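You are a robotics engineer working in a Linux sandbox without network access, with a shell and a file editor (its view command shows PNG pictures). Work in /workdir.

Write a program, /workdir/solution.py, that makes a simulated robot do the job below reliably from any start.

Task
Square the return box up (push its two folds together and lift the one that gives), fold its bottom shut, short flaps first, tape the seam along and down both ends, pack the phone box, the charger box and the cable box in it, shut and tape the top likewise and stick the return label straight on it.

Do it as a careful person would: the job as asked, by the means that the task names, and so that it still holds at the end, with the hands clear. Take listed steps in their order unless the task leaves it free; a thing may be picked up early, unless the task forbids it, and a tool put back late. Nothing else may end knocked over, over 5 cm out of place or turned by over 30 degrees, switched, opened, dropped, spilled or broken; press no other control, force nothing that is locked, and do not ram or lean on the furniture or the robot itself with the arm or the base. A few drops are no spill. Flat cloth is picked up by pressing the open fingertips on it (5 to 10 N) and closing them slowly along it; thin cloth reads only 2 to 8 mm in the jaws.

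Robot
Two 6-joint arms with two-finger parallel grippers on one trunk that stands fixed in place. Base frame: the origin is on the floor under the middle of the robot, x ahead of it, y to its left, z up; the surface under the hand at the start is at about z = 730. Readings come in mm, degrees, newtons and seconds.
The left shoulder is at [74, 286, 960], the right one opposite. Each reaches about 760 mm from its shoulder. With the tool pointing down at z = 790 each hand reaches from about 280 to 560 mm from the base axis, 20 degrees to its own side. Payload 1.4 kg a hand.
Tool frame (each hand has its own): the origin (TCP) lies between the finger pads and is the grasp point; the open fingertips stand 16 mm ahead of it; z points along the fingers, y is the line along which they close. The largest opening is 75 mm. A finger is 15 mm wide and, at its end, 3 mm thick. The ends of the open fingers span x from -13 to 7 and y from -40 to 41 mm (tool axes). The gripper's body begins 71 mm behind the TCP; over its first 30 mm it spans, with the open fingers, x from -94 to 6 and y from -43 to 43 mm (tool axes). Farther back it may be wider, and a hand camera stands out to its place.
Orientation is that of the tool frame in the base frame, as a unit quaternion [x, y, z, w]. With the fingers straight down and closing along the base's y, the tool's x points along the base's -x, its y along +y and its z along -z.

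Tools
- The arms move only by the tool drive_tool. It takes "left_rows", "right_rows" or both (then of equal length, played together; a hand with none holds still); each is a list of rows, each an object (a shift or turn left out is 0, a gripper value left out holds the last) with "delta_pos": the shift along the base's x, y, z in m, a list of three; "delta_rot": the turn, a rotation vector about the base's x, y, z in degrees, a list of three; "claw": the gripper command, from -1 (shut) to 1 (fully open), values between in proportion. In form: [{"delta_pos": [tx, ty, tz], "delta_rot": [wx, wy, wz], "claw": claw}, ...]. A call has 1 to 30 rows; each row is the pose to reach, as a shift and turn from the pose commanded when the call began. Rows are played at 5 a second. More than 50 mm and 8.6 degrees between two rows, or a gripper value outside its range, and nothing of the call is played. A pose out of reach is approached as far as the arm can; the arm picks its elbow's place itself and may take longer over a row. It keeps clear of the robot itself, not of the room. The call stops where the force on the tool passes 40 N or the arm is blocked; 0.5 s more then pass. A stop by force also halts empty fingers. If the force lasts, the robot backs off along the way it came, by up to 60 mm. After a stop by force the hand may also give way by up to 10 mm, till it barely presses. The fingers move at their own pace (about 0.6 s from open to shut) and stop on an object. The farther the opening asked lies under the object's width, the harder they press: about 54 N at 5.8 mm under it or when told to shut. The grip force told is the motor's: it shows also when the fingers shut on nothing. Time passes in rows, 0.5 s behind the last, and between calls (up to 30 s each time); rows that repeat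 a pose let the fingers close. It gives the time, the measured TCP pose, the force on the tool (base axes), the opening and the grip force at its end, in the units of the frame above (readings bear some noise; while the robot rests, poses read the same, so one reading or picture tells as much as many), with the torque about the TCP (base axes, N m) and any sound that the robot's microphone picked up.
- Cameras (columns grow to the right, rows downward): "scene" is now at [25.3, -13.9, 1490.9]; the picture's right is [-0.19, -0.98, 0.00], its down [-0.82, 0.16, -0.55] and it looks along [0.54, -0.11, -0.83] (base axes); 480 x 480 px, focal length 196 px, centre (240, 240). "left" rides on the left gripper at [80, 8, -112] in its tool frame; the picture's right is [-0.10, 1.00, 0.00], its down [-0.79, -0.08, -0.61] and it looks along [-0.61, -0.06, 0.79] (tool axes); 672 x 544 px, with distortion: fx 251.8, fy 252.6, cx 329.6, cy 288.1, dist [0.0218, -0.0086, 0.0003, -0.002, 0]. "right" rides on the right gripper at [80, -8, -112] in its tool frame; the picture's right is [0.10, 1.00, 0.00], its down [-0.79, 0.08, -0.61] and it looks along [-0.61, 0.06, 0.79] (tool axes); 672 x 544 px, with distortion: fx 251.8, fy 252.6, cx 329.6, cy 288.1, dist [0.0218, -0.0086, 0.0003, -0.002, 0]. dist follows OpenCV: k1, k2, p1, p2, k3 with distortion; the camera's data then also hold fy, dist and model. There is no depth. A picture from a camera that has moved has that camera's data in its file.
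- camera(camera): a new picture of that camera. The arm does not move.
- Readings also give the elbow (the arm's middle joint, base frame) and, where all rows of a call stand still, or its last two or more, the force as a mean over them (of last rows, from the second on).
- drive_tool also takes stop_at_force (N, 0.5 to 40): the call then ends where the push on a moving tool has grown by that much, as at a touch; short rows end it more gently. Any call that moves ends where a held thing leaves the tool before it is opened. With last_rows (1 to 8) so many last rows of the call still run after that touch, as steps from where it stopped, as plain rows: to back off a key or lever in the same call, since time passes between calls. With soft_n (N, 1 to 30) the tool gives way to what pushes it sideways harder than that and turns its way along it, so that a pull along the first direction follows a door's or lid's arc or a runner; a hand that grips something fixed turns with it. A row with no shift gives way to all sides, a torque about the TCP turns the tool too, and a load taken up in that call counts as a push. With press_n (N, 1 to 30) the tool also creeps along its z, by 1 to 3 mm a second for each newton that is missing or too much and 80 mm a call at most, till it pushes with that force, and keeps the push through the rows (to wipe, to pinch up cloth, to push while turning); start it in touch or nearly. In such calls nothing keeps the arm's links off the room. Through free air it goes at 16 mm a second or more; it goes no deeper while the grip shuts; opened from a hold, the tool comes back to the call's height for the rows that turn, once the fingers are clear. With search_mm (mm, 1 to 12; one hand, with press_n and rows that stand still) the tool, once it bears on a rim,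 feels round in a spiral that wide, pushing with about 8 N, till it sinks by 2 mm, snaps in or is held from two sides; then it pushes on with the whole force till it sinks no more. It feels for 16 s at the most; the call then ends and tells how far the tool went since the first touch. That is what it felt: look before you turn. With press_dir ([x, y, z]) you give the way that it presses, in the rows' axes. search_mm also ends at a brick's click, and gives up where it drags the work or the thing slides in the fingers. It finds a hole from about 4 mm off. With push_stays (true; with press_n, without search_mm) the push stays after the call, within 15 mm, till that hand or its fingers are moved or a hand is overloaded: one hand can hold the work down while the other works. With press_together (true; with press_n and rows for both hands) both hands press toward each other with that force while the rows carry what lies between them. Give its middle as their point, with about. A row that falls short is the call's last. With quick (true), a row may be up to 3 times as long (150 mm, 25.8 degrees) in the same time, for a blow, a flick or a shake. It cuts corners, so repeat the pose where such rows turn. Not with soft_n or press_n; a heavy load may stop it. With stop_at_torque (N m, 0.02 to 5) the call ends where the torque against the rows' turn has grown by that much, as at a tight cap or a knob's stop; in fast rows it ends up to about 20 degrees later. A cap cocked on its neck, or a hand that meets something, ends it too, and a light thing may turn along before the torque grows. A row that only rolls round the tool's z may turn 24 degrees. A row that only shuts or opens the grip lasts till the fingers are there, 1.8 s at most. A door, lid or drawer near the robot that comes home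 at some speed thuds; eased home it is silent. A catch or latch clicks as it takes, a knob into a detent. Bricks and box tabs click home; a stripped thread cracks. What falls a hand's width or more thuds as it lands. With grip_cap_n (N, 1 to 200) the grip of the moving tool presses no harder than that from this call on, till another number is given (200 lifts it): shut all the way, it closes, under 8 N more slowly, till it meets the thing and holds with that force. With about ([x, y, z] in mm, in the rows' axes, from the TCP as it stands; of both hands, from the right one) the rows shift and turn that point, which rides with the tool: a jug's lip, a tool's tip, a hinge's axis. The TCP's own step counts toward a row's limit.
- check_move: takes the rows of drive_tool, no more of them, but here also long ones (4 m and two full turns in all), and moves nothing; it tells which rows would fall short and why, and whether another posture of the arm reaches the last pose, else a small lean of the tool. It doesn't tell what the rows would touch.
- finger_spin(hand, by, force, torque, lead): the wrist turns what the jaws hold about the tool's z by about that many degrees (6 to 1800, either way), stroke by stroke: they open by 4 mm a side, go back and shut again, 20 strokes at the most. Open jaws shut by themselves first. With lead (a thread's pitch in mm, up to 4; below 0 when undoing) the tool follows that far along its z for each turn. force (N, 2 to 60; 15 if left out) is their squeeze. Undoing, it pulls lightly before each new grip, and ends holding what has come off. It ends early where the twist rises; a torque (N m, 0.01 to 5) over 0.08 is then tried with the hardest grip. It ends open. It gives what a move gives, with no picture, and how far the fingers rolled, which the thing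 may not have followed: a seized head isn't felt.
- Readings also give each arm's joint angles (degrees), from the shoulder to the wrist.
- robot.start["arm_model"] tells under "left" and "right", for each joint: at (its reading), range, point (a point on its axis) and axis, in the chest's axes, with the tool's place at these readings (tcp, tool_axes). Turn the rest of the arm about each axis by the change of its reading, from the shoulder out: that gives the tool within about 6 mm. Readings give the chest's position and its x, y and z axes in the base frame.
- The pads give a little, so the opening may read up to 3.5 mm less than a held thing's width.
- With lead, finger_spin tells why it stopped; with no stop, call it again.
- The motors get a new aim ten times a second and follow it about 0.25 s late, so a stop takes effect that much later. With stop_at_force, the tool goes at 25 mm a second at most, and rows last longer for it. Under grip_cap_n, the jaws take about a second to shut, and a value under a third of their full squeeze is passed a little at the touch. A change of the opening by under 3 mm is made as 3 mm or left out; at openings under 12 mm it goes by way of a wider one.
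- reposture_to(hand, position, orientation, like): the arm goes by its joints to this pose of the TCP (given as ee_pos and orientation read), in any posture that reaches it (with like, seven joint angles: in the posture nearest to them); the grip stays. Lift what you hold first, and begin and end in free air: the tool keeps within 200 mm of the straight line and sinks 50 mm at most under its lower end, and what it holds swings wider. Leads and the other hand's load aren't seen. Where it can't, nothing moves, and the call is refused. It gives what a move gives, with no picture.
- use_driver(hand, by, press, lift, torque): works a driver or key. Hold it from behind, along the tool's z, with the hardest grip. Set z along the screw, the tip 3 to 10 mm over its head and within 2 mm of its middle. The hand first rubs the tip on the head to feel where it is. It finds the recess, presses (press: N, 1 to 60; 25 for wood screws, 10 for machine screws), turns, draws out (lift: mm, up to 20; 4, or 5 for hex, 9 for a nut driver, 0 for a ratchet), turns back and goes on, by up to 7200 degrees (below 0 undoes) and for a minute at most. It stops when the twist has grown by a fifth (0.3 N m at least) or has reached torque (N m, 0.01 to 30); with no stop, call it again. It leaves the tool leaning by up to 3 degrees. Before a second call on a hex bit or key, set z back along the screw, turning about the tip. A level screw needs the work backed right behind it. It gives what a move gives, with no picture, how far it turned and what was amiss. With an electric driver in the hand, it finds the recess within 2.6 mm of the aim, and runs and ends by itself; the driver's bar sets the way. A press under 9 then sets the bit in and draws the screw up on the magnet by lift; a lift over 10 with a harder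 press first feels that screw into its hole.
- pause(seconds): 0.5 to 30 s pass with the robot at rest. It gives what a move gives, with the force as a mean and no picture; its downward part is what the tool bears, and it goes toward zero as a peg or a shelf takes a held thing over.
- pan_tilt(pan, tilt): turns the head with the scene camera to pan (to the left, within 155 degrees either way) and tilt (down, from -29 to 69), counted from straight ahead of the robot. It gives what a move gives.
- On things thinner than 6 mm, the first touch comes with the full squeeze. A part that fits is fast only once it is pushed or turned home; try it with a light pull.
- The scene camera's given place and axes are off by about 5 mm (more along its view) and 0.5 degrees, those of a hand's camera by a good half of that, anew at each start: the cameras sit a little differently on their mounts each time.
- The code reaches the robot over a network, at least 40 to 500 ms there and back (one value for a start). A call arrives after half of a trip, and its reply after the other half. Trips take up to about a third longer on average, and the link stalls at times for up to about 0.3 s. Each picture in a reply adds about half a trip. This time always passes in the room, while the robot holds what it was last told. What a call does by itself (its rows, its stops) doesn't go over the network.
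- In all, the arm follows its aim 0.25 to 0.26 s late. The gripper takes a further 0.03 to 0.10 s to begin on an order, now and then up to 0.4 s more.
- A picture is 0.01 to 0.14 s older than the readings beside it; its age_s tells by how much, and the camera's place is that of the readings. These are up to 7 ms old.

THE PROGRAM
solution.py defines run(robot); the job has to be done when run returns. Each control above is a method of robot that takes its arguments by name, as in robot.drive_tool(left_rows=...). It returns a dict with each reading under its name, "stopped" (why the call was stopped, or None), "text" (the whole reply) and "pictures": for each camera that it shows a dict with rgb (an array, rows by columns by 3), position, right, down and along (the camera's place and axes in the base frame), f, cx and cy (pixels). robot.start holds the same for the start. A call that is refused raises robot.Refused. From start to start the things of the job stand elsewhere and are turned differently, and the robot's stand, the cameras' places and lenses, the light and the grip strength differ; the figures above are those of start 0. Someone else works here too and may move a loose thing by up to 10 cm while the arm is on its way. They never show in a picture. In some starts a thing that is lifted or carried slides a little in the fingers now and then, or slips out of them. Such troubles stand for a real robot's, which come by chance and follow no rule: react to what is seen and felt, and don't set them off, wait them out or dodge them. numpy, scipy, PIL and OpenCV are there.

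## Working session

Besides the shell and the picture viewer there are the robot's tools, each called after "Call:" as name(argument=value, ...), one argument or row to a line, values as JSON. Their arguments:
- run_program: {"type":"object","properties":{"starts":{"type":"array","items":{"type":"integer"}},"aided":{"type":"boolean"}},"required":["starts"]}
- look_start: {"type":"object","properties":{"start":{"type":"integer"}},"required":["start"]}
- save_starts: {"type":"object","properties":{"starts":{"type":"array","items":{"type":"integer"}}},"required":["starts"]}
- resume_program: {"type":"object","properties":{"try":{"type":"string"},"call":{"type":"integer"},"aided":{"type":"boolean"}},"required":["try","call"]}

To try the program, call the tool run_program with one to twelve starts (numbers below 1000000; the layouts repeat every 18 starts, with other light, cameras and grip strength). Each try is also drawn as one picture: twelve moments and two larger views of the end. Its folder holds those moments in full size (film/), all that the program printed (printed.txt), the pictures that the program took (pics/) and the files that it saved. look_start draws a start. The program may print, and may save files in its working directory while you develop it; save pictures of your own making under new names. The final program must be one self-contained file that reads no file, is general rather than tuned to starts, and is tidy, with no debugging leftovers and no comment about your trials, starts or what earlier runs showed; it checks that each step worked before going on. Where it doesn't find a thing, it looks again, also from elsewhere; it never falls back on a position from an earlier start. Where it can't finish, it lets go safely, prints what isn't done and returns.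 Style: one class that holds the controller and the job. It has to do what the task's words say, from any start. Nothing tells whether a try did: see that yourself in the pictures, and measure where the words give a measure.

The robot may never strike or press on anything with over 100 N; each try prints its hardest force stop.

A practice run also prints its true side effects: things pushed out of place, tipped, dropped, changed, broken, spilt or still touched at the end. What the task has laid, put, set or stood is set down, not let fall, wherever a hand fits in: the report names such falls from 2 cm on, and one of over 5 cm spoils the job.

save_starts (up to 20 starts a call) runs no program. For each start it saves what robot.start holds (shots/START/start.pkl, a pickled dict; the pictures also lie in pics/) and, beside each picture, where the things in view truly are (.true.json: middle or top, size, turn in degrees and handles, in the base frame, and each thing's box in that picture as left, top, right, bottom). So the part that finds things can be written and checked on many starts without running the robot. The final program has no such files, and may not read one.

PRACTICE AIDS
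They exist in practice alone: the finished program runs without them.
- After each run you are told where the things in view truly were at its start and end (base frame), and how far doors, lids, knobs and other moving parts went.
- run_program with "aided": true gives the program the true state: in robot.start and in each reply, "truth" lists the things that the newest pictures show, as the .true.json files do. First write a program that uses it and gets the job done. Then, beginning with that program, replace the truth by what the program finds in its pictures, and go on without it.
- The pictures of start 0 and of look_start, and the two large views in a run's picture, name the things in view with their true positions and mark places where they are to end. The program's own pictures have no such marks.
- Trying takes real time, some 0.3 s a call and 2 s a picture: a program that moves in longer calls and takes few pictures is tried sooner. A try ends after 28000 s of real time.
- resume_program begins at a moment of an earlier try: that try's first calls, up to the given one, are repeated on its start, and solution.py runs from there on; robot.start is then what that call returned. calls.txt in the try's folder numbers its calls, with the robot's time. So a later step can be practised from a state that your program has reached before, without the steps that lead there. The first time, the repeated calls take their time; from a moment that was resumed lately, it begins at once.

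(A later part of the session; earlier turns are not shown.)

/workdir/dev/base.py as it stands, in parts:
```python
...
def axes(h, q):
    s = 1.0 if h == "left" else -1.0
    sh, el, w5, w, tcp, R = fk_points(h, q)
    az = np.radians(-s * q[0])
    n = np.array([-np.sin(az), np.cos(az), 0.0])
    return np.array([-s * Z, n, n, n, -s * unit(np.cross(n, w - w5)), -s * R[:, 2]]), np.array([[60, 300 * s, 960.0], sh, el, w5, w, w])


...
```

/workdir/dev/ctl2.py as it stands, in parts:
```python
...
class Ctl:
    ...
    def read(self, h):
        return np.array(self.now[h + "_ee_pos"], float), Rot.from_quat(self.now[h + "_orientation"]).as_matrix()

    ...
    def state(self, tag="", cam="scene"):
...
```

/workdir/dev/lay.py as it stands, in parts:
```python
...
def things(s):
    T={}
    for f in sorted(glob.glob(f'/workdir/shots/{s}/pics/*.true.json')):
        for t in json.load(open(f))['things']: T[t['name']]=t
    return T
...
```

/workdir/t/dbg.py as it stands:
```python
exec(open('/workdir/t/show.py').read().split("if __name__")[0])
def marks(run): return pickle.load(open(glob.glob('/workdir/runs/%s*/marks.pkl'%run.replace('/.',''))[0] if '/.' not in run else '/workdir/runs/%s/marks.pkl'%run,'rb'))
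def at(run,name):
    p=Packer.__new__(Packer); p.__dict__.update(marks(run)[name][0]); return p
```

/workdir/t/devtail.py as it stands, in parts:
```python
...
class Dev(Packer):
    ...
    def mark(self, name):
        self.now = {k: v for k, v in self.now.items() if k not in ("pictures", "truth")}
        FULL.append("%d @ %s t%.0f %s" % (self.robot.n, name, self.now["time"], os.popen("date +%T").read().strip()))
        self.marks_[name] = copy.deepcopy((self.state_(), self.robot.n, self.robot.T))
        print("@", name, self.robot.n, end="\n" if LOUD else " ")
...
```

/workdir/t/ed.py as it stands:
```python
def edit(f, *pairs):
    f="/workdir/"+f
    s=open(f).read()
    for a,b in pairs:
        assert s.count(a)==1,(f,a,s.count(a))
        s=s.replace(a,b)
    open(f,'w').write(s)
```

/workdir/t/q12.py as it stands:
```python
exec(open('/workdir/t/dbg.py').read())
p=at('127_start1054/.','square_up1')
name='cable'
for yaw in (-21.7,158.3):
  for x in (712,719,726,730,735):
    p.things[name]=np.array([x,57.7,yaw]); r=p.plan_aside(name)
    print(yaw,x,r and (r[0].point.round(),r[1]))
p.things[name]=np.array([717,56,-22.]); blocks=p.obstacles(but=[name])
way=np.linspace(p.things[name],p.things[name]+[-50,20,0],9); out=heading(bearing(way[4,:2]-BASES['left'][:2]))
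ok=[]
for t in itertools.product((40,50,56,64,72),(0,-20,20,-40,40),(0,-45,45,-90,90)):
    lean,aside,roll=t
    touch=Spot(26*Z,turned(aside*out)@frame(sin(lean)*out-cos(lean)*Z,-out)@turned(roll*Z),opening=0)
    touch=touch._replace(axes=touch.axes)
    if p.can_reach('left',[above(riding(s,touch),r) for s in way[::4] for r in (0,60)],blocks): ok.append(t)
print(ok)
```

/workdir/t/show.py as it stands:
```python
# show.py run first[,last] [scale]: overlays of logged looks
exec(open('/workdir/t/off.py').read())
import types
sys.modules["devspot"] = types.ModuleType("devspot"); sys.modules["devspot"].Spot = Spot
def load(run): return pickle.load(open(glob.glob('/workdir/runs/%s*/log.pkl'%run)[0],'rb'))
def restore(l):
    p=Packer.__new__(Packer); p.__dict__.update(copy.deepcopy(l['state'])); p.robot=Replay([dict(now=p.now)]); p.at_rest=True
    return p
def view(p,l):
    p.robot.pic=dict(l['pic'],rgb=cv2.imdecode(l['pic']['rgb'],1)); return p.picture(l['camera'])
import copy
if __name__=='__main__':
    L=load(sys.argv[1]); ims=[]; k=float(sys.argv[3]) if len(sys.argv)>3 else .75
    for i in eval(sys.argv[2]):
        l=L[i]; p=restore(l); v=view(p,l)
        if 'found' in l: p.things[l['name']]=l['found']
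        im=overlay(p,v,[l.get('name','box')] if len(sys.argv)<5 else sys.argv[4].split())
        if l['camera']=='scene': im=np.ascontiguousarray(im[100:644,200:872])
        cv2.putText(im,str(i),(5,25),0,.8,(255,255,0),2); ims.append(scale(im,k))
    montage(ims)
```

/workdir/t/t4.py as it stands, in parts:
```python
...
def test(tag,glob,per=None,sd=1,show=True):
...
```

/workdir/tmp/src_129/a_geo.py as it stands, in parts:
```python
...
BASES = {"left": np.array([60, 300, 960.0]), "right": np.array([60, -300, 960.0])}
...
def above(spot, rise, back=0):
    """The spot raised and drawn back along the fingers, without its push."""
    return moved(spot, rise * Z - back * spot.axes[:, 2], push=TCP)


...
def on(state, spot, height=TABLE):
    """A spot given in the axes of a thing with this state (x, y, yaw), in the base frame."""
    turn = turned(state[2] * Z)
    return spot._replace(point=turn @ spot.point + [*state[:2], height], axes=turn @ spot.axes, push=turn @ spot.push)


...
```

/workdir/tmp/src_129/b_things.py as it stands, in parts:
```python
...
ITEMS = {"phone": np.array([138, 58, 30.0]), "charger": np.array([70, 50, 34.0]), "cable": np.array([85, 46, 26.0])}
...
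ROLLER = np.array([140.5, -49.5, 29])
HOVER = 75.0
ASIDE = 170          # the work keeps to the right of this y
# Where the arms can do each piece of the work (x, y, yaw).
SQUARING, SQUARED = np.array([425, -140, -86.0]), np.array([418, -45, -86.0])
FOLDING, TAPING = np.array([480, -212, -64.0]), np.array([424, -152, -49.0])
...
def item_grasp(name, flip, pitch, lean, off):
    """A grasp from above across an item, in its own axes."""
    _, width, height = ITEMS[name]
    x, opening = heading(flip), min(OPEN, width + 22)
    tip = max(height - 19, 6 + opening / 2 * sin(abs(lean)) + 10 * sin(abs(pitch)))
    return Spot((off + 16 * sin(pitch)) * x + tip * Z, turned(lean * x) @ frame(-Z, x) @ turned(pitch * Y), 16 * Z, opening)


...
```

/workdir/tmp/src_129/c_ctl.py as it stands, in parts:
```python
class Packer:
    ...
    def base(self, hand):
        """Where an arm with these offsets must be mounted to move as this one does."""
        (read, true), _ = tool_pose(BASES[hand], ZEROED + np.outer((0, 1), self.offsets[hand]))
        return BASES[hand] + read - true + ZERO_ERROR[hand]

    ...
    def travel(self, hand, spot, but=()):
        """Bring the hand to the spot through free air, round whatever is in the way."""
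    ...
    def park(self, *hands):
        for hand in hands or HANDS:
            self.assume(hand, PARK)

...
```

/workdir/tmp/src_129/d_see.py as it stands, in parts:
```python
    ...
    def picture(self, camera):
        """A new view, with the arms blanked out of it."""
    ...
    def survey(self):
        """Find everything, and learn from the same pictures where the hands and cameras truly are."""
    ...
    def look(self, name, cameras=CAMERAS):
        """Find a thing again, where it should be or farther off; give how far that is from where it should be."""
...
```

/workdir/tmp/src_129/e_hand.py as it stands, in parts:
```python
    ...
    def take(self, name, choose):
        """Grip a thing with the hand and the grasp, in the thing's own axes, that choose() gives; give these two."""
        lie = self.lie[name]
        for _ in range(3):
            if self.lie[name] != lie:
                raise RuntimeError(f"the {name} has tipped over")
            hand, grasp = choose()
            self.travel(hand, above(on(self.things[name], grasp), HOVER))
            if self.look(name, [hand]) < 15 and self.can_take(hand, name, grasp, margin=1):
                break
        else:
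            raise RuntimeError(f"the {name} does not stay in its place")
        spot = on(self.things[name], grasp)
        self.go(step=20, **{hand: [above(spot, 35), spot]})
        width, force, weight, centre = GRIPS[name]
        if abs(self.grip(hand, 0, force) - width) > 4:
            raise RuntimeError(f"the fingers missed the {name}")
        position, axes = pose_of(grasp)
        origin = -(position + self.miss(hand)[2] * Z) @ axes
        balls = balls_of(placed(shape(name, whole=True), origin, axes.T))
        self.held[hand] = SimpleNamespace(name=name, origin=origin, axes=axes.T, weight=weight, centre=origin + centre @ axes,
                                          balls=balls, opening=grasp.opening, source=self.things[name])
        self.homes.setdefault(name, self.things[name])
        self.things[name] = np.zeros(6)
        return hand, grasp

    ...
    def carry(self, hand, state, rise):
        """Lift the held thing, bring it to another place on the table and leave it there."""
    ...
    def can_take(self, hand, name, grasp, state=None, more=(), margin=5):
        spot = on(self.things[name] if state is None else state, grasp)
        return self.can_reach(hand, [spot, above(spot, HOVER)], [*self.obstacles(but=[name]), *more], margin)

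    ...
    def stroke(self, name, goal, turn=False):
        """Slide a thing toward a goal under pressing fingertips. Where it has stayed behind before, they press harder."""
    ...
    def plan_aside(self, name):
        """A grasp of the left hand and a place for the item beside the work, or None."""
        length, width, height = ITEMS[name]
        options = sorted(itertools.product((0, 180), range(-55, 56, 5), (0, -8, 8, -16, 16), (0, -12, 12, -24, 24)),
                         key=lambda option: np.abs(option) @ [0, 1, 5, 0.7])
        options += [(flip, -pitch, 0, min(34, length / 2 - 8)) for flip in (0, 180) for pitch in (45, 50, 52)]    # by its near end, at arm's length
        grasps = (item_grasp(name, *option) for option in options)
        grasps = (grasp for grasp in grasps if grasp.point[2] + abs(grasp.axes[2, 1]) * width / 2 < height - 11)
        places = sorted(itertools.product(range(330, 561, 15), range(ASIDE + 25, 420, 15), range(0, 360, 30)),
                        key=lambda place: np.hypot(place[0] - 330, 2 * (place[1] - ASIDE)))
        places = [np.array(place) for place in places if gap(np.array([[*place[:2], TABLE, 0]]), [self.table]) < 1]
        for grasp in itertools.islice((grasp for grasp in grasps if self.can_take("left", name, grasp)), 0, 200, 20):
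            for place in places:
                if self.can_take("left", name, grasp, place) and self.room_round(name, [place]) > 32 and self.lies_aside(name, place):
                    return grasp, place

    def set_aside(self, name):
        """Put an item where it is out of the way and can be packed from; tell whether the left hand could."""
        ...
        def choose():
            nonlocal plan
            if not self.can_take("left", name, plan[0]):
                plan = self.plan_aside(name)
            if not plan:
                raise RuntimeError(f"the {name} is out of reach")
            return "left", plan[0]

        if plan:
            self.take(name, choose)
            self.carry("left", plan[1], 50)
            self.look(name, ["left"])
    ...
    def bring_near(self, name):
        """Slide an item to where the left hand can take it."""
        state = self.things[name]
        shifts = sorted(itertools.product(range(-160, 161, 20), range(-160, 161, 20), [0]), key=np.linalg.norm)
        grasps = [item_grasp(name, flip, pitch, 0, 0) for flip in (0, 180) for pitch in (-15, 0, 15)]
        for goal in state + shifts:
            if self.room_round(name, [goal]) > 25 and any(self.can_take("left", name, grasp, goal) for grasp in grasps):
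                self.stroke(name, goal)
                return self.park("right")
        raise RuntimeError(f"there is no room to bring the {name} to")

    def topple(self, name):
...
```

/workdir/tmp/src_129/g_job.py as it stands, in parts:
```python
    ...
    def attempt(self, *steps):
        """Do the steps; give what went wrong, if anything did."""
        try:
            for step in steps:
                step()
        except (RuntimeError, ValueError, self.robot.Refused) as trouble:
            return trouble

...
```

```bash
cd /workdir && cat > t/e1.py <<'EOF'
from ed import edit
edit('src/e_hand.py',
 ("""        length, width, height = ITEMS[name]
        options = sorted(itertools.product((0, 180), range(-55, 56, 5), (0, -8, 8, -16, 16), (0, -12, 12, -24, 24)),
                         key=lambda option: np.abs(option) @ [0, 1, 5, 0.7])
        options += [(flip, -pitch, 0, min(34, length / 2 - 8)) for flip in (0, 180) for pitch in (45, 50, 52)]    # by its near end, at arm's length
""","""        options = sorted(itertools.product((0, 180), range(-55, 56, 5), (0, -8, 8, -16, 16), (0, -12, 12, -24, 24)),
                         key=lambda option: np.abs(option) @ [0, 1, 5, 0.7])
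        _, width, height = ITEMS[name]
"""),
 ('''that choose() gives; give these two."""''','''that choose() gives; give these two, or None if it has none."""'''),
 ("""            hand, grasp = choose()
            self.travel(hand, above(on(self.things[name], grasp), HOVER))""","""            hand, grasp = choose()
            if not grasp:
                return None
            self.travel(hand, above(on(self.things[name], grasp), HOVER))"""),
 ("""            if not self.can_take("left", name, plan[0]):
                plan = self.plan_aside(name)
            if not plan:
                raise RuntimeError(f"the {name} is out of reach")
            return "left", plan[0]

        if plan:
            self.take(name, choose)
""","""            if not self.can_take("left", name, plan[0]):
                plan = self.plan_aside(name)
            return "left", plan and plan[0]

        if plan and self.take(name, choose):
"""),
 ('''        """Slide an item to where the left hand can take it."""
''','''        """Draw or slide an item to where the left hand can take it."""
'''),
 ("""                self.stroke(name, goal)
                return self.park("right")
        raise RuntimeError(f"there is no room to bring the {name} to")
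""","""                if not (np.linalg.norm(state[:2] - BASES["left"][:2]) > ARMS_LENGTH and self.draw_in(name, goal)):
                    self.stroke(name, goal)
                return self.park("right")
        raise RuntimeError(f"there is no room to bring the {name} to")

    def draw_in(self, name, goal):
        \"\"\"Pinch an item at arm's length by its near end and bring it to the goal, low over the table; tell whether the left hand could.\"\"\"
        def choose():
            grasps = (item_grasp(name, flip, -pitch, 0, ITEMS[name][0] / 2 + 13 - bite) for bite in BITES for pitch in (45, 50, 53) for flip in (0, 180))
            return "left", next((grasp for grasp in grasps if all(self.can_take("left", name, grasp, state, margin=2) for state in (None, goal))), None)

        if not self.take(name, choose):
            return False
        self.carry("left", goal, 20)
        self.look(name, ["left"])
        return True
"""))
edit('src/b_things.py',("HOVER = 75.0\n","HOVER = 75.0\nARMS_LENGTH = 660    # from the arm's base; farther off, the fingers lie too flat to slide an item\nBITES = 24, 18, 13, 9, 6    # how far over an item's near end the fingertips reach\n"))
EOF
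grep -ln "^HOVER" src/*; PYTHONPATH=t python3 t/e1.py; cat > t/s7.py <<'EOF'
RESUME, LOUD, RETRY, PEEK, STOP = None, True, 8, (), None
def script(p):
    global BITES
    name = "cable"
    def where():
        p.picture("scene"); t = p.robot.T.get("cable box"); return t and (t["centre"], t["yaw"])
    p.survey(); p.mark("surveyed")
    st = p.things[name].copy()
    def limit(test):
        x = 690
        while test(np.r_[x, st[1:]]): x += 2
        return x
    print("EST", st, "base", p.base("left"), "offs", p.offsets["left"], "limits",
          [limit(lambda s: any(p.can_take("left", name, item_grasp(name, f, -q, 0, 55.5 - b), s, margin=2) for f in (0, 180) for q in (45, 50, 53))) for b in BITES])
    p.set_aside("phone"); p.set_aside("charger"); p.mark("two")
    k = int(abs(p.offsets["left"][3]) * 1000) % 3
    if k:
        BITES = BITES[-k:]; print("FORCED", BITES)
        print("trouble", p.attempt(functools.partial(p.bring_near, name)), where())
        BITES = 24, 18, 13, 9, 6
    print("trouble", p.attempt(p.clear_table), where())
EOF
./mk s7; python3 t/q12.py | head -3
```

```text
src/b_things.py
2100 solution.py
-21.7 712 (array([-12.,   0.,  14.]), array([540, 225, 270]))
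-21.7 719 None
-21.7 726 None
```

```bash
cd /workdir && cat > t/q12.py <<'EOF'
exec(open('/workdir/t/dbg.py').read())
import time
p=at('127_start1054/.','square_up1')
def take(name,choose):
    h,g=choose(); print('   take',g and (g.point.round(),g.axes[2].round(2))); return g and (h,g)
p.take=take; p.carry=lambda *a: print('   carry',a); p.look=lambda *a:0; p.park=lambda *a:0; p.stroke=lambda *a: print('   stroke',a)
for x in (719,730,740,746,752):
    p.things['cable']=np.array([x,57.7,-21.7]); t=time.time(); print(x); p.bring_near('cable'); print('   %.1fs'%(time.time()-t))
EOF
python3 t/q12.py
```

```text
719
   take None
   stroke ('cable', array([559. , 137.7, -21.7]))
   1.0s
730
   take None
   stroke ('cable', array([570. , 177.7, -21.7]))
   1.2s
740
   take (array([-25.,   0.,  14.]), array([-0.8,  0. , -0.6]))
   carry ('left', array([580. , 217.7, -21.7]), 20)
   1.1s
746Traceback (most recent call last):
  File "/workdir/t/q12.py", line 8, in <module>
    p.things['cable']=np.array([x,57.7,-21.7]); t=time.time(); print(x); p.bring_near('cable'); print('   %.1fs'%(time.time()-t))
                                                                         ~~~~~~~~~~~~^^^^^^^^^
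  File "<string>", line 1216, in bring_near
RuntimeError: there is no room to bring the cable to
```

Call:
run_program(
  starts=[1072,1036,1090,1108,1126,1144],
  aided=true,
)

```text
start 1072: the program ran to its end; ended at 190 s after 112 calls; force stops 0; side effects: none; picture: runs/130_start1072/film.png
truly, at the start (base frame, mm): return box middle [386.0, -276.0, 732.0], turned -122.0 degrees; phone box middle [496.0, 140.0, 745.0], turned -58.0 degrees; return box inside top [352.0, -255.0, 803.0], turned -122.0 degrees; charger box middle [420.0, -50.0, 747.0], turned -134.0 degrees; cable box middle [717.0, 56.0, 743.0], turned 158.0 degrees; return label middle [626.0, -78.0, 805.0], turned -107.0 degrees; return box left bottom flap middle [333.0, -213.0, 738.0], turned to 0.0 degrees (shut 90.0, open 0.0); return box front bottom flap middle [317.0, -233.0, 732.0], turned to 0.0 degrees (shut 90.0, open 0.0); return box left wall middle [399.0, -254.0, 738.0], turned to 2.0 degrees (shut 90.0, open 0.0); return box back bottom flap middle [242.0, -351.0, 741.0], turned to 0.0 degrees (shut 90.0, open 0.0); return box back wall middle [311.0, -394.0, 741.0], turned to 178.0 degrees (shut 90.0, open 0.0); return box left top flap middle [465.0, -295.0, 738.0], turned to 0.0 degrees (shut 90.0, open 0.0); return box front top flap middle [455.0, -319.0, 732.0], turned to 0.0 degrees (shut 90.0, open 0.0); return box back top flap middle [380.0, -437.0, 741.0], turned to 0.0 degrees (shut 90.0, open 0.0); label feeder middle [651.0, -86.0, 767.0], turned -107.0 degrees
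truly, at the end (base frame, mm): return box middle [386.0, -276.0, 732.0], turned -122.0 degrees; phone box middle [329.0, 207.0, 745.0], turned 0.0 degrees; return box inside top [352.0, -255.0, 803.0], turned -122.0 degrees; charger box middle [461.0, 213.0, 747.0], turned 89.0 degrees; cable box middle [554.0, 222.0, 743.0], turned 90.0 degrees; return label middle [626.0, -78.0, 805.0], turned -107.0 degrees; label feeder middle [651.0, -86.0, 767.0], turned -107.0 degrees; return box back top flap middle [380.0, -437.0, 741.0], turned to 0.0 degrees (shut 90.0, open 0.0); return box back wall middle [311.0, -394.0, 741.0], turned to 178.0 degrees (shut 90.0, open 0.0); return box back bottom flap middle [242.0, -351.0, 741.0], turned to 0.0 degrees (shut 90.0, open 0.0); return box front top flap middle [455.0, -319.0, 732.0], turned to 0.0 degrees (shut 90.0, open 0.0); return box left top flap middle [465.0, -295.0, 738.0], turned to 0.0 degrees (shut 90.0, open 0.0); return box left wall middle [399.0, -254.0, 738.0], turned to 2.0 degrees (shut 90.0, open 0.0)
truly, parts that move: return box left bottom flap turns from 90 (shut) to 0 (open) degrees: 0 at the start, 0 to 0 on the way, 0 at the end; return box front bottom flap turns from 90 (shut) to 0 (open) degrees: 0 at the start, 0 to 0 on the way, 0 at the end; return box left wall turns from 90 (shut) to 0 (open) degrees: 2 at the start, 2 to 2 on the way, 2 at the end; return box back bottom flap turns from 90 (shut) to 0 (open) degrees: 0 at the start, 0 to 0 on the way, 0 at the end; return box back wall turns from 90 (shut) to 0 (open) degrees: 178 at the start, 178 to 178 on the way, 178 at the end; return box left top flap turns from 90 (shut) to 0 (open) degrees: 0 at the start, 0 to 0 on the way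, 0 at the end; return box front top flap turns from 90 (shut) to 0 (open) degrees: 0 at the start, 0 to 0 on the way, 0 at the end; return box back top flap turns from 90 (shut) to 0 (open) degrees: 0 at the start, 0 to 0 on the way, 0 at the end
gauge [-0.5 -0.2  0.2] share 0.89
@ surveyed 53
EST [716.2  57.4 -22. ] base [ 46.7 300.8 964.6] offs [-0.   0.3 -0.6 -2.8  0.3 -0. ] limits [690, 690, 690, 690, 690]
look#15 phone  497 141 -59 | err 2 0 -1 | exp -2 0 0 | 0.99 84
look#16 phone  330 210 0 | err 2 2 0 | exp 0 0 0 | 1.00 84
look#17 charger  420 -50 -134 | err 0 -1 0 | exp 0 1 0 | 1.00 58
look#18 charger  464 212 91 | err 2 1 0 | exp 1 -2 -1 | 1.00 58
@ two 81
FORCED (9, 6)
@ cable0 81
look#19 cable  721 59 -22 | err 5 1 0 | exp -5 -2 0 | 0.89 73
   slid [10.7 -4.6  0. ] l[2 -12 -17] w0.0 r[-7 -2 -8] w75.0
   slid [10.  -2.3  0. ] l[5 -21 -18] w0.0 r[-7 -2 -8] w75.0
   slid [ 4.1 -0.9  0. ] l[7 -25 -18] w0.0 r[-7 -2 -8] w75.0
look#21 cable  710 60 -19 | err -1 0 3 | exp -154 57 -3 | 0.38 66
trouble None ([712.0, 58.0, 743.0], 158.0)
@ clear_table0 97
look#24 cable  715 57 -22 | err 4 -2 0 | exp -6 3 3 | 1.00 56
look#25 cable  556 221 270 | err 3 -2 0 | exp -1 4 0 | 1.00 60
trouble None ([554.0, 222.0, 743.0], 90.0)
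end 112 t190 cpu 15 pics 27 21:11:46 21:16:26

start 1036: the program ran to its end; ended at 202 s after 118 calls; force stops 1, the hardest at 40 N; side effects: none; picture: runs/130_start1036/film.png
truly, at the start (base frame, mm): return box middle [386.0, -276.0, 732.0], turned -122.0 degrees; phone box middle [496.0, 140.0, 745.0], turned -58.0 degrees; return box inside top [352.0, -255.0, 803.0], turned -122.0 degrees; charger box middle [420.0, -50.0, 747.0], turned -134.0 degrees; cable box middle [717.0, 56.0, 743.0], turned 158.0 degrees; return label middle [626.0, -78.0, 805.0], turned -107.0 degrees; return box left bottom flap middle [333.0, -213.0, 738.0], turned to 0.0 degrees (shut 90.0, open 0.0); return box front bottom flap middle [317.0, -233.0, 732.0], turned to 0.0 degrees (shut 90.0, open 0.0); return box left wall middle [399.0, -254.0, 738.0], turned to 2.0 degrees (shut 90.0, open 0.0); return box back bottom flap middle [242.0, -351.0, 741.0], turned to 0.0 degrees (shut 90.0, open 0.0); return box back wall middle [311.0, -394.0, 741.0], turned to 178.0 degrees (shut 90.0, open 0.0); return box left top flap middle [465.0, -295.0, 738.0], turned to 0.0 degrees (shut 90.0, open 0.0); return box right bottom flap middle [232.0, -375.0, 734.0], turned to -0.0 degrees (shut 90.0, open 0.0); return box front top flap middle [455.0, -319.0, 732.0], turned to 0.0 degrees (shut 90.0, open 0.0); return box back top flap middle [380.0, -437.0, 741.0], turned to 0.0 degrees (shut 90.0, open 0.0); label feeder middle [651.0, -86.0, 767.0], turned -107.0 degrees
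truly, at the end (base frame, mm): phone box middle [328.0, 208.0, 745.0], turned 0.0 degrees; return box inside top [352.0, -255.0, 803.0], turned -122.0 degrees; charger box middle [455.0, 213.0, 747.0], turned 90.0 degrees; cable box middle [557.0, 134.0, 743.0], turned 158.0 degrees; return label middle [626.0, -78.0, 805.0], turned -107.0 degrees; label feeder middle [651.0, -86.0, 767.0], turned -107.0 degrees; return box back top flap middle [380.0, -437.0, 741.0], turned to 0.0 degrees (shut 90.0, open 0.0); return box back wall middle [311.0, -394.0, 741.0], turned to 178.0 degrees (shut 90.0, open 0.0); return box back bottom flap middle [242.0, -351.0, 741.0], turned to 0.0 degrees (shut 90.0, open 0.0); return box front top flap middle [455.0, -319.0, 732.0], turned to 0.0 degrees (shut 90.0, open 0.0); return box left wall middle [399.0, -254.0, 738.0], turned to 2.0 degrees (shut 90.0, open 0.0); return box left bottom flap middle [333.0, -213.0, 738.0], turned to 0.0 degrees (shut 90.0, open 0.0); return box left top flap middle [465.0, -295.0, 738.0], turned to 0.0 degrees (shut 90.0, open 0.0)
truly, parts that move: return box left bottom flap turns from 90 (shut) to 0 (open) degrees: 0 at the start, 0 to 0 on the way, 0 at the end; return box front bottom flap turns from 90 (shut) to 0 (open) degrees: 0 at the start, 0 to 0 on the way, 0 at the end; return box left wall turns from 90 (shut) to 0 (open) degrees: 2 at the start, 2 to 2 on the way, 2 at the end; return box back bottom flap turns from 90 (shut) to 0 (open) degrees: 0 at the start, 0 to 0 on the way, 0 at the end; return box back wall turns from 90 (shut) to 0 (open) degrees: 178 at the start, 178 to 178 on the way, 178 at the end; return box left top flap turns from 90 (shut) to 0 (open)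 degrees: 0 at the start, 0 to 0 on the way, 0 at the end; return box right bottom flap turns from 90 (shut) to 0 (open) degrees: -0 at the start, -0 to -0 on the way, -0 at the end; return box front top flap turns from 90 (shut) to 0 (open) degrees: 0 at the start, 0 to 0 on the way, 0 at the end
gauge [-0.  -3.2  0.2] share 0.87
@ surveyed 53
EST [716.6  54.7 -22.1] base [ 46.1 300.6 964.9] offs [-0.1  0.4 -0.8 -2.9  0.3 -0. ] limits [690, 690, 690, 690, 690]
look#15 phone  496 140 -59 | err 1 1 -1 | exp -1 -1 0 | 1.00 84
look#16 phone  328 208 0 | err 1 2 0 | exp 2 2 0 | 1.00 84
look#17 charger  420 -53 -134 | err 0 -1 0 | exp 0 1 0 | 1.00 58
look#18 charger  465 211 90 | err 2 3 0 | exp 0 -1 0 | 1.00 58
@ two 81
FORCED (6,)
@ cable0 81
look#19 cable  723 57 -22 | err 6 2 0 | exp -6 -2 0 | 1.00 72
   slid [10.8 -3.1  0. ] l[3 -11 -18] w0.0 r[-7 -2 -9] w75.0
   slid [10.6 -2.   0. ] l[7 -21 -19] w0.0 r[-7 -2 -9] w75.0
   slid [ 9.9 -1.4  0. ] l[11 -30 -19] w0.0 r[-7 -2 -9] w75.0
  ! 91 drive_tool [('stopped', 'stopped in row 3 (left hand): the force on the tool passed its limit at 40 N (the readings are from after the stop); the commanded pose is now the measured one')]
TROUBLE 93 RuntimeError('stopped in row 3 (left hand): the force on the tool passed its limit at 40 N (the readings are from after the stop); the commanded pose is now the measured one') ['bring_near:1214', 'stroke:1126', 'go:573', 'play:602']
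trouble stopped in row 3 (left hand): the force on the tool passed its limit at 40 N (the readings are from after the stop); the commanded pose is now the measured one ([708.0, 60.0, 743.0], 158.0)
@ clear_table0 95
look#22 cable  712 59 -22 | err 4 0 0 | exp 11 -2 0 | 1.00 77
   slid [-7.2  2.7 -0. ] l[-1 8 8] w0.0 r[0 0 0] w75.0
   slid [ 0.1 -0.8 -0. ] l[-2 7 8] w0.0 r[0 0 0] w75.0
   slid [ 0.1 -0.8 -0. ] l[-2 7 8] w0.0 r[0 0 0] w75.0
look#24 cable  562 135 -22 | err 5 2 -1 | exp 1 2 0 | 1.00 78
look#26 cable  563 132 -22 | err 6 -1 0 | exp -1 3 0 | 1.00 62
look#27 cable  592 120 -23 | err 35 -13 -1 | exp -29 12 1 | 0.54 72
look#28 cable  559 133 -22 | err 2 1 0 | exp 33 -13 -1 | 1.00 68
TROUBLE 117 RuntimeError('the cable does not stay in its place') ['clear_table:1246', '<genexpr>:1246', 'set_aside:1201', 'take:1044']
trouble the cable does not stay in its place ([557.0, 134.0, 743.0], 158.0)
end 118 t202 cpu 20 pics 30 21:11:11 21:16:13

start 1090: the program ran to its end; ended at 216 s after 110 calls; force stops 0; side effects: none; picture: runs/130_start1090/film.png
truly, at the start (base frame, mm): phone box middle [496.0, 140.0, 745.0], turned -58.0 degrees; return box inside top [352.0, -255.0, 803.0], turned -122.0 degrees; charger box middle [420.0, -50.0, 747.0], turned -134.0 degrees; cable box middle [717.0, 56.0, 743.0], turned 158.0 degrees; return label middle [626.0, -78.0, 805.0], turned -107.0 degrees; return box left bottom flap middle [333.0, -213.0, 738.0], turned to 0.0 degrees (shut 90.0, open 0.0); return box front bottom flap middle [317.0, -233.0, 732.0], turned to 0.0 degrees (shut 90.0, open 0.0); return box left wall middle [399.0, -254.0, 738.0], turned to 2.0 degrees (shut 90.0, open 0.0); return box back bottom flap middle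 [242.0, -351.0, 741.0], turned to 0.0 degrees (shut 90.0, open 0.0); return box back wall middle [311.0, -394.0, 741.0], turned to 178.0 degrees (shut 90.0, open 0.0); return box left top flap middle [465.0, -295.0, 738.0], turned to 0.0 degrees (shut 90.0, open 0.0); return box front top flap middle [455.0, -319.0, 732.0], turned to 0.0 degrees (shut 90.0, open 0.0); return box back top flap middle [380.0, -437.0, 741.0], turned to 0.0 degrees (shut 90.0, open 0.0); label feeder middle [651.0, -86.0, 767.0], turned -107.0 degrees
truly, at the end (base frame, mm): phone box middle [329.0, 208.0, 745.0], turned 0.0 degrees; return box inside top [352.0, -255.0, 803.0], turned -122.0 degrees; charger box middle [464.0, 210.0, 747.0], turned 90.0 degrees; cable box middle [716.0, 57.0, 743.0], turned 158.0 degrees; return label middle [626.0, -78.0, 805.0], turned -107.0 degrees; label feeder middle [651.0, -86.0, 767.0], turned -107.0 degrees; return box back top flap middle [380.0, -437.0, 741.0], turned to 0.0 degrees (shut 90.0, open 0.0); return box back wall middle [311.0, -394.0, 741.0], turned to 178.0 degrees (shut 90.0, open 0.0); return box back bottom flap middle [242.0, -351.0, 741.0], turned to 0.0 degrees (shut 90.0, open 0.0); return box left top flap middle [465.0, -295.0, 738.0], turned to 0.0 degrees (shut 90.0, open 0.0); return box front top flap middle [455.0, -319.0, 732.0], turned to 0.0 degrees (shut 90.0, open 0.0); return box left wall middle [399.0, -254.0, 738.0], turned to 2.0 degrees (shut 90.0, open 0.0); box leaflet middle [839.0, -373.0, 863.0], turned -90.0 degrees
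truly, parts that move: return box left bottom flap turns from 90 (shut) to 0 (open) degrees: 0 at the start, 0 to 0 on the way, 0 at the end; return box front bottom flap turns from 90 (shut) to 0 (open) degrees: 0 at the start, 0 to 0 on the way, 0 at the end; return box left wall turns from 90 (shut) to 0 (open) degrees: 2 at the start, 2 to 2 on the way, 2 at the end; return box back bottom flap turns from 90 (shut) to 0 (open) degrees: 0 at the start, 0 to 0 on the way, 0 at the end; return box back wall turns from 90 (shut) to 0 (open) degrees: 178 at the start, 178 to 178 on the way, 178 at the end; return box left top flap turns from 90 (shut) to 0 (open) degrees: 0 at the start, 0 to 0 on the way, 0 at the end; return box front top flap turns from 90 (shut) to 0 (open) degrees: 0 at the start, 0 to 0 on the way, 0 at the end; return box back top flap turns from 90 (shut) to 0 (open) degrees: 0 at the start, 0 to 0 on the way, 0 at the end
gauge [-1.4 -1.5  0.2] share 0.88
@ surveyed 53
EST [714.8  56.2 -22.2] base [ 46.4 301.5 964.9] offs [ 0.   0.4 -0.7 -2.9  0.2  0.2] limits [690, 690, 690, 690, 690]
look#15 phone  496 141 -59 | err 1 1 -1 | exp -2 -1 0 | 0.99 82
look#16 phone  329 209 0 | err 2 2 0 | exp 1 1 0 | 1.00 84
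look#17 charger  418 -52 -134 | err 0 -2 0 | exp 1 2 0 | 1.00 58
look#18 charger  465 211 90 | err 2 2 0 | exp 0 -1 0 | 1.00 58
@ two 81
FORCED (6,)
@ cable0 81
look#19 cable  720 57 -22 | err 5 0 0 | exp -6 -1 0 | 0.86 71
   slid [10.2 -1.6  0. ] l[4 -10 -17] w0.0 r[-7 -1 -8] w74.9
   slid [ 9.6 -1.4  0. ] l[8 -18 -18] w0.0 r[-8 -1 -8] w74.9
   slid [ 4.2 -0.3  0. ] l[10 -22 -18] w0.0 r[-8 -1 -8] w74.9
look#21 cable  713 58 -18 | err -1 0 4 | exp -158 59 -4 | 0.37 67
trouble None ([716.0, 57.0, 743.0], 158.0)
@ clear_table0 97
look#24 cable  720 54 -22 | err 6 -4 0 | exp -7 3 4 | 1.00 54
look#25 cable  721 58 -22 | err 7 0 0 | exp 0 -4 0 | 0.95 74
  ! 106 drive_tool [('stopped', 'stopped in row 4 (left hand): the arm was blocked (hand on something outside); the commanded pose is now the measured one')]
TROUBLE 108 RuntimeError('stopped in row 4 (left hand): the arm was blocked (hand on something outside); the commanded pose is now the measured one') ['bring_near:1214', 'stroke:1118', 'go:573', 'play:602']
trouble stopped in row 4 (left hand): the arm was blocked (hand on something outside); the commanded pose is now the measured one ([716.0, 57.0, 743.0], 158.0)
end 110 t215 cpu 17 pics 28 21:11:09 21:16:11

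start 1108: the program ran to its end; ended at 157 s after 72 calls; force stops 0; side effects: none; picture: runs/130_start1108/film.png
truly, at the start (base frame, mm): phone box middle [496.0, 140.0, 745.0], turned -58.0 degrees; return box inside top [352.0, -255.0, 803.0], turned -122.0 degrees; charger box middle [420.0, -50.0, 747.0], turned -134.0 degrees; cable box middle [717.0, 56.0, 743.0], turned 158.0 degrees; return label middle [626.0, -78.0, 805.0], turned -107.0 degrees; return box left bottom flap middle [333.0, -213.0, 738.0], turned to 0.0 degrees (shut 90.0, open 0.0); return box front bottom flap middle [317.0, -233.0, 732.0], turned to 0.0 degrees (shut 90.0, open 0.0); return box left wall middle [399.0, -254.0, 738.0], turned to 2.0 degrees (shut 90.0, open 0.0); return box back bottom flap middle [242.0, -351.0, 741.0], turned to 0.0 degrees (shut 90.0, open 0.0); return box back wall middle [311.0, -394.0, 741.0], turned to 178.0 degrees (shut 90.0, open 0.0); return box left top flap middle [465.0, -295.0, 738.0], turned to 0.0 degrees (shut 90.0, open 0.0); return box front top flap middle [455.0, -319.0, 732.0], turned to 0.0 degrees (shut 90.0, open 0.0); return box back top flap middle [380.0, -437.0, 741.0], turned to 0.0 degrees (shut 90.0, open 0.0); label feeder middle [651.0, -86.0, 767.0], turned -107.0 degrees
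truly, at the end (base frame, mm): return box middle [386.0, -276.0, 732.0], turned -122.0 degrees; phone box middle [331.0, 210.0, 745.0], turned -1.0 degrees; return box inside top [352.0, -255.0, 803.0], turned -122.0 degrees; charger box middle [378.0, -68.0, 747.0], turned -140.0 degrees; cable box middle [717.0, 56.0, 743.0], turned 158.0 degrees; return label middle [626.0, -78.0, 805.0], turned -107.0 degrees; return box left bottom flap middle [333.0, -213.0, 738.0], turned to 0.0 degrees (shut 90.0, open 0.0); return box left wall middle [399.0, -254.0, 738.0], turned to 2.0 degrees (shut 90.0, open 0.0); return box front bottom flap middle [317.0, -233.0, 732.0], turned to 0.0 degrees (shut 90.0, open 0.0); label feeder middle [651.0, -86.0, 767.0], turned -107.0 degrees; return box left top flap middle [465.0, -295.0, 738.0], turned to 0.0 degrees (shut 90.0, open 0.0); return box front top flap middle [455.0, -319.0, 732.0], turned to 0.0 degrees (shut 90.0, open 0.0); return box back bottom flap middle [242.0, -351.0, 741.0], turned to 0.0 degrees (shut 90.0, open 0.0); return box back wall middle [311.0, -394.0, 741.0], turned to 178.0 degrees (shut 90.0, open 0.0); return box back top flap middle [380.0, -437.0, 741.0], turned to 0.0 degrees (shut 90.0, open 0.0)
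truly, parts that move: return box left bottom flap turns from 90 (shut) to 0 (open) degrees: 0 at the start, 0 to 0 on the way, 0 at the end; return box front bottom flap turns from 90 (shut) to 0 (open) degrees: 0 at the start, 0 to 0 on the way, 0 at the end; return box left wall turns from 90 (shut) to 0 (open) degrees: 2 at the start, 2 to 2 on the way, 2 at the end; return box back bottom flap turns from 90 (shut) to 0 (open) degrees: 0 at the start, 0 to 0 on the way, 0 at the end; return box back wall turns from 90 (shut) to 0 (open) degrees: 178 at the start, 178 to 178 on the way, 178 at the end; return box left top flap turns from 90 (shut) to 0 (open) degrees: 0 at the start, 0 to 0 on the way, 0 at the end; return box front top flap turns from 90 (shut) to 0 (open) degrees: 0 at the start, 0 to 0 on the way, 0 at the end; return box back top flap turns from 90 (shut) to 0 (open) degrees: 0 at the start, 0 to 0 on the way, 0 at the end
gauge [ 0.9 -2.7  0.4] share 0.88
@ surveyed 53
EST [717.1  57.7 -21.8] base [ 46.2 300.1 964.8] offs [-0.2  0.4 -0.7 -2.9  0.1  0.3] limits [690, 690, 690, 690, 690]
look#15 phone  497 142 -58 | err 1 1 0 | exp -2 -1 0 | 0.99 84
look#16 phone  332 211 0 | err 2 2 0 | exp -2 -1 0 | 1.00 84
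look#17 charger  422 -51 -134 | err 1 -1 0 | exp 0 1 0 | 1.00 58
ERR 72 RuntimeError('the fingers missed the charger') [('script', 2094), ('set_aside', 1201), ('take', 1049)]
end 72 t157 cpu 11 pics 18 21:11:11 21:14:54

start 1126: the program ran to its end; ended at 210 s after 114 calls; force stops 0; side effects: none; picture: runs/130_start1126/film.png
truly, at the start (base frame, mm): phone box middle [496.0, 140.0, 745.0], turned -58.0 degrees; return box inside top [352.0, -255.0, 803.0], turned -122.0 degrees; charger box middle [420.0, -50.0, 747.0], turned -134.0 degrees; cable box middle [717.0, 56.0, 743.0], turned 158.0 degrees; return label middle [626.0, -78.0, 805.0], turned -107.0 degrees; return box left bottom flap middle [333.0, -213.0, 738.0], turned to 0.0 degrees (shut 90.0, open 0.0); return box front bottom flap middle [317.0, -233.0, 732.0], turned to 0.0 degrees (shut 90.0, open 0.0); return box left wall middle [399.0, -254.0, 738.0], turned to 2.0 degrees (shut 90.0, open 0.0); return box back bottom flap middle [242.0, -351.0, 741.0], turned to 0.0 degrees (shut 90.0, open 0.0); return box left top flap middle [465.0, -295.0, 738.0], turned to 0.0 degrees (shut 90.0, open 0.0); return box back wall middle [311.0, -394.0, 741.0], turned to 178.0 degrees (shut 90.0, open 0.0); return box front top flap middle [455.0, -319.0, 732.0], turned to 0.0 degrees (shut 90.0, open 0.0); return box back top flap middle [380.0, -437.0, 741.0], turned to 0.0 degrees (shut 90.0, open 0.0); label feeder middle [651.0, -86.0, 767.0], turned -107.0 degrees
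truly, at the end (base frame, mm): return box middle [386.0, -276.0, 732.0], turned -122.0 degrees; phone box middle [331.0, 209.0, 745.0], turned 0.0 degrees; return box inside top [352.0, -255.0, 803.0], turned -122.0 degrees; charger box middle [463.0, 211.0, 747.0], turned 90.0 degrees; cable box middle [552.0, 226.0, 743.0], turned 90.0 degrees; return label middle [626.0, -78.0, 805.0], turned -107.0 degrees; label feeder middle [651.0, -86.0, 767.0], turned -107.0 degrees; return box back top flap middle [380.0, -437.0, 741.0], turned to 0.0 degrees (shut 90.0, open 0.0); return box back wall middle [311.0, -394.0, 741.0], turned to 178.0 degrees (shut 90.0, open 0.0); return box back bottom flap middle [242.0, -351.0, 741.0], turned to 0.0 degrees (shut 90.0, open 0.0); return box front top flap middle [455.0, -319.0, 732.0], turned to 0.0 degrees (shut 90.0, open 0.0); return box left top flap middle [465.0, -295.0, 738.0], turned to 0.0 degrees (shut 90.0, open 0.0); return box left wall middle [399.0, -254.0, 738.0], turned to 2.0 degrees (shut 90.0, open 0.0)
truly, parts that move: return box left bottom flap turns from 90 (shut) to 0 (open) degrees: 0 at the start, 0 to 0 on the way, 0 at the end; return box front bottom flap turns from 90 (shut) to 0 (open) degrees: 0 at the start, 0 to 0 on the way, 0 at the end; return box left wall turns from 90 (shut) to 0 (open) degrees: 2 at the start, 2 to 2 on the way, 2 at the end; return box back bottom flap turns from 90 (shut) to 0 (open) degrees: 0 at the start, 0 to 0 on the way, 0 at the end; return box left top flap turns from 90 (shut) to 0 (open) degrees: 0 at the start, 0 to 0 on the way, 0 at the end; return box back wall turns from 90 (shut) to 0 (open) degrees: 178 at the start, 178 to 178 on the way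, 178 at the end; return box front top flap turns from 90 (shut) to 0 (open) degrees: 0 at the start, 0 to 0 on the way, 0 at the end; return box back top flap turns from 90 (shut) to 0 (open) degrees: 0 at the start, 0 to 0 on the way, 0 at the end
gauge [ 0.3 -1.6  0.3] share 0.88
@ surveyed 53
EST [716.7  57.2 -22. ] base [ 46.2 300.  964.6] offs [-0.2  0.3 -0.6 -2.9  0.2  0. ] limits [690, 690, 690, 690, 690]
look#15 phone  497 141 -58 | err 1 0 -1 | exp -1 0 0 | 0.99 86
look#16 phone  331 210 0 | err 0 1 0 | exp -1 0 0 | 1.00 86
look#17 charger  421 -52 -134 | err 0 -2 0 | exp 0 2 0 | 1.00 58
look#18 charger  465 213 90 | err 2 2 0 | exp 0 -3 0 | 1.00 62
@ two 81
@ clear_table0 81
look#19 cable  722 59 -22 | err 5 1 0 | exp -6 -2 0 | 0.96 74
   slid [10.8 -2.4  0. ] l[4 -10 -17] w0.0 r[-7 -1 -10] w75.0
   slid [10.5 -1.6  0. ] l[8 -20 -18] w0.0 r[-7 -1 -10] w75.0
   slid [ 9.4 -1.2  0. ] l[12 -29 -18] w0.0 r[-7 -1 -10] w75.0
look#21 cable  703 63 -17 | err 0 0 4 | exp -146 54 -5 | 0.35 66
look#23 cable  710 58 -22 | err 7 -4 0 | exp -7 4 5 | 1.00 64
look#24 cable  710 62 -22 | err 7 -1 0 | exp 0 -3 0 | 1.00 62
look#25 cable  554 226 270 | err 3 0 0 | exp 1 -1 0 | 1.00 62
trouble None ([552.0, 226.0, 743.0], 90.0)
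end 114 t209 cpu 17 pics 27 21:11:11 21:16:19

start 1144: the program ran to its end; ended at 207 s after 122 calls; force stops 1, the hardest at 40 N; side effects: none; picture: runs/130_start1144/film.png
truly, at the start (base frame, mm): phone box middle [496.0, 140.0, 745.0], turned -58.0 degrees; return box inside top [352.0, -255.0, 803.0], turned -122.0 degrees; charger box middle [420.0, -50.0, 747.0], turned -134.0 degrees; cable box middle [717.0, 56.0, 743.0], turned 158.0 degrees; return label middle [626.0, -78.0, 805.0], turned -107.0 degrees; return box left bottom flap middle [333.0, -213.0, 738.0], turned to 0.0 degrees (shut 90.0, open 0.0); return box front bottom flap middle [317.0, -233.0, 732.0], turned to 0.0 degrees (shut 90.0, open 0.0); return box back bottom flap middle [242.0, -351.0, 741.0], turned to 0.0 degrees (shut 90.0, open 0.0); return box left wall middle [399.0, -254.0, 738.0], turned to 2.0 degrees (shut 90.0, open 0.0); return box back wall middle [311.0, -394.0, 741.0], turned to 178.0 degrees (shut 90.0, open 0.0); return box left top flap middle [465.0, -295.0, 738.0], turned to 0.0 degrees (shut 90.0, open 0.0); return box front top flap middle [455.0, -319.0, 732.0], turned to 0.0 degrees (shut 90.0, open 0.0); return box back top flap middle [380.0, -437.0, 741.0], turned to 0.0 degrees (shut 90.0, open 0.0)
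truly, at the end (base frame, mm): return box middle [386.0, -276.0, 732.0], turned -122.0 degrees; phone box middle [330.0, 208.0, 745.0], turned 0.0 degrees; return box inside top [352.0, -255.0, 803.0], turned -122.0 degrees; charger box middle [457.0, 213.0, 747.0], turned 90.0 degrees; cable box middle [553.0, 226.0, 743.0], turned 90.0 degrees; return label middle [626.0, -78.0, 805.0], turned -107.0 degrees; label feeder middle [651.0, -86.0, 767.0], turned -107.0 degrees; return box back top flap middle [380.0, -437.0, 741.0], turned to 0.0 degrees (shut 90.0, open 0.0); return box back wall middle [311.0, -394.0, 741.0], turned to 178.0 degrees (shut 90.0, open 0.0); return box back bottom flap middle [242.0, -351.0, 741.0], turned to 0.0 degrees (shut 90.0, open 0.0); return box front top flap middle [455.0, -319.0, 732.0], turned to 0.0 degrees (shut 90.0, open 0.0); return box left top flap middle [465.0, -295.0, 738.0], turned to 0.0 degrees (shut 90.0, open 0.0); return box left wall middle [399.0, -254.0, 738.0], turned to 2.0 degrees (shut 90.0, open 0.0)
truly, parts that move: return box left bottom flap turns from 90 (shut) to 0 (open) degrees: 0 at the start, 0 to 0 on the way, 0 at the end; return box front bottom flap turns from 90 (shut) to 0 (open) degrees: 0 at the start, 0 to 0 on the way, 0 at the end; return box back bottom flap turns from 90 (shut) to 0 (open) degrees: 0 at the start, 0 to 0 on the way, 0 at the end; return box left wall turns from 90 (shut) to 0 (open) degrees: 2 at the start, 2 to 2 on the way, 2 at the end; return box back wall turns from 90 (shut) to 0 (open) degrees: 178 at the start, 178 to 178 on the way, 178 at the end; return box left top flap turns from 90 (shut) to 0 (open) degrees: 0 at the start, 0 to 0 on the way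, 0 at the end; return box front top flap turns from 90 (shut) to 0 (open) degrees: 0 at the start, 0 to 0 on the way, 0 at the end; return box back top flap turns from 90 (shut) to 0 (open) degrees: 0 at the start, 0 to 0 on the way, 0 at the end
gauge [-0.1 -1.3  0.1] share 0.89
@ surveyed 53
EST [716.6  56.2 -22.3] base [ 46.  301.2 965. ] offs [-0.   0.4 -0.6 -3.   0.2 -0. ] limits [690, 690, 690, 690, 690]
look#15 phone  496 141 -58 | err 1 1 -1 | exp -1 -1 0 | 1.00 84
look#16 phone  330 209 0 | err 1 2 0 | exp 0 1 0 | 1.00 84
look#17 charger  420 -52 -134 | err 0 -2 0 | exp 0 2 0 | 1.00 58
look#18 charger  465 212 90 | err 2 3 0 | exp 0 -2 0 | 0.98 58
@ two 81
FORCED (9, 6)
@ cable0 81
look#19 cable  721 58 -22 | err 4 1 0 | exp -5 -2 0 | 0.97 73
   slid [10.3 -3.8  0. ] l[2 -11 -16] w0.0 r[-9 -1 -8] w75.0
   slid [10.5 -2.1  0. ] l[6 -21 -18] w0.0 r[-8 -1 -8] w75.0
  ! 90 drive_tool [('stopped', 'stopped in row 3 (left hand): the force on the tool passed its limit at 40 N (the readings are from after the stop); the commanded pose is now the measured one')]
TROUBLE 92 RuntimeError('stopped in row 3 (left hand): the force on the tool passed its limit at 40 N (the readings are from after the stop); the commanded pose is now the measured one') ['bring_near:1214', 'stroke:1126', 'go:573', 'play:602']
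trouble stopped in row 3 (left hand): the force on the tool passed its limit at 40 N (the readings are from after the stop); the commanded pose is now the measured one ([712.0, 59.0, 743.0], 158.0)
@ clear_table0 94
look#22 cable  716 58 -23 | err 5 -2 -1 | exp 5 0 0 | 0.97 76
   slid [-6.7  3.2 -0. ] l[-1 7 8] w0.0 r[0 0 0] w75.0
   slid [-1.  -0.5 -0. ] l[-2 8 8] w0.0 r[0 0 -1] w75.0
   slid [-1.  -0.5 -0. ] l[-2 8 8] w0.0 r[0 0 -1] w75.0
look#24 cable  560 136 -23 | err 4 1 -1 | exp 1 2 0 | 0.99 78
look#26 cable  560 134 -22 | err 4 -2 0 | exp 0 3 0 | 1.00 62
look#27 cable  556 227 270 | err 3 1 0 | exp -1 -2 0 | 1.00 64
trouble None ([553.0, 226.0, 743.0], 90.0)
end 122 t207 cpu 17 pics 29 21:11:48 21:16:53
```

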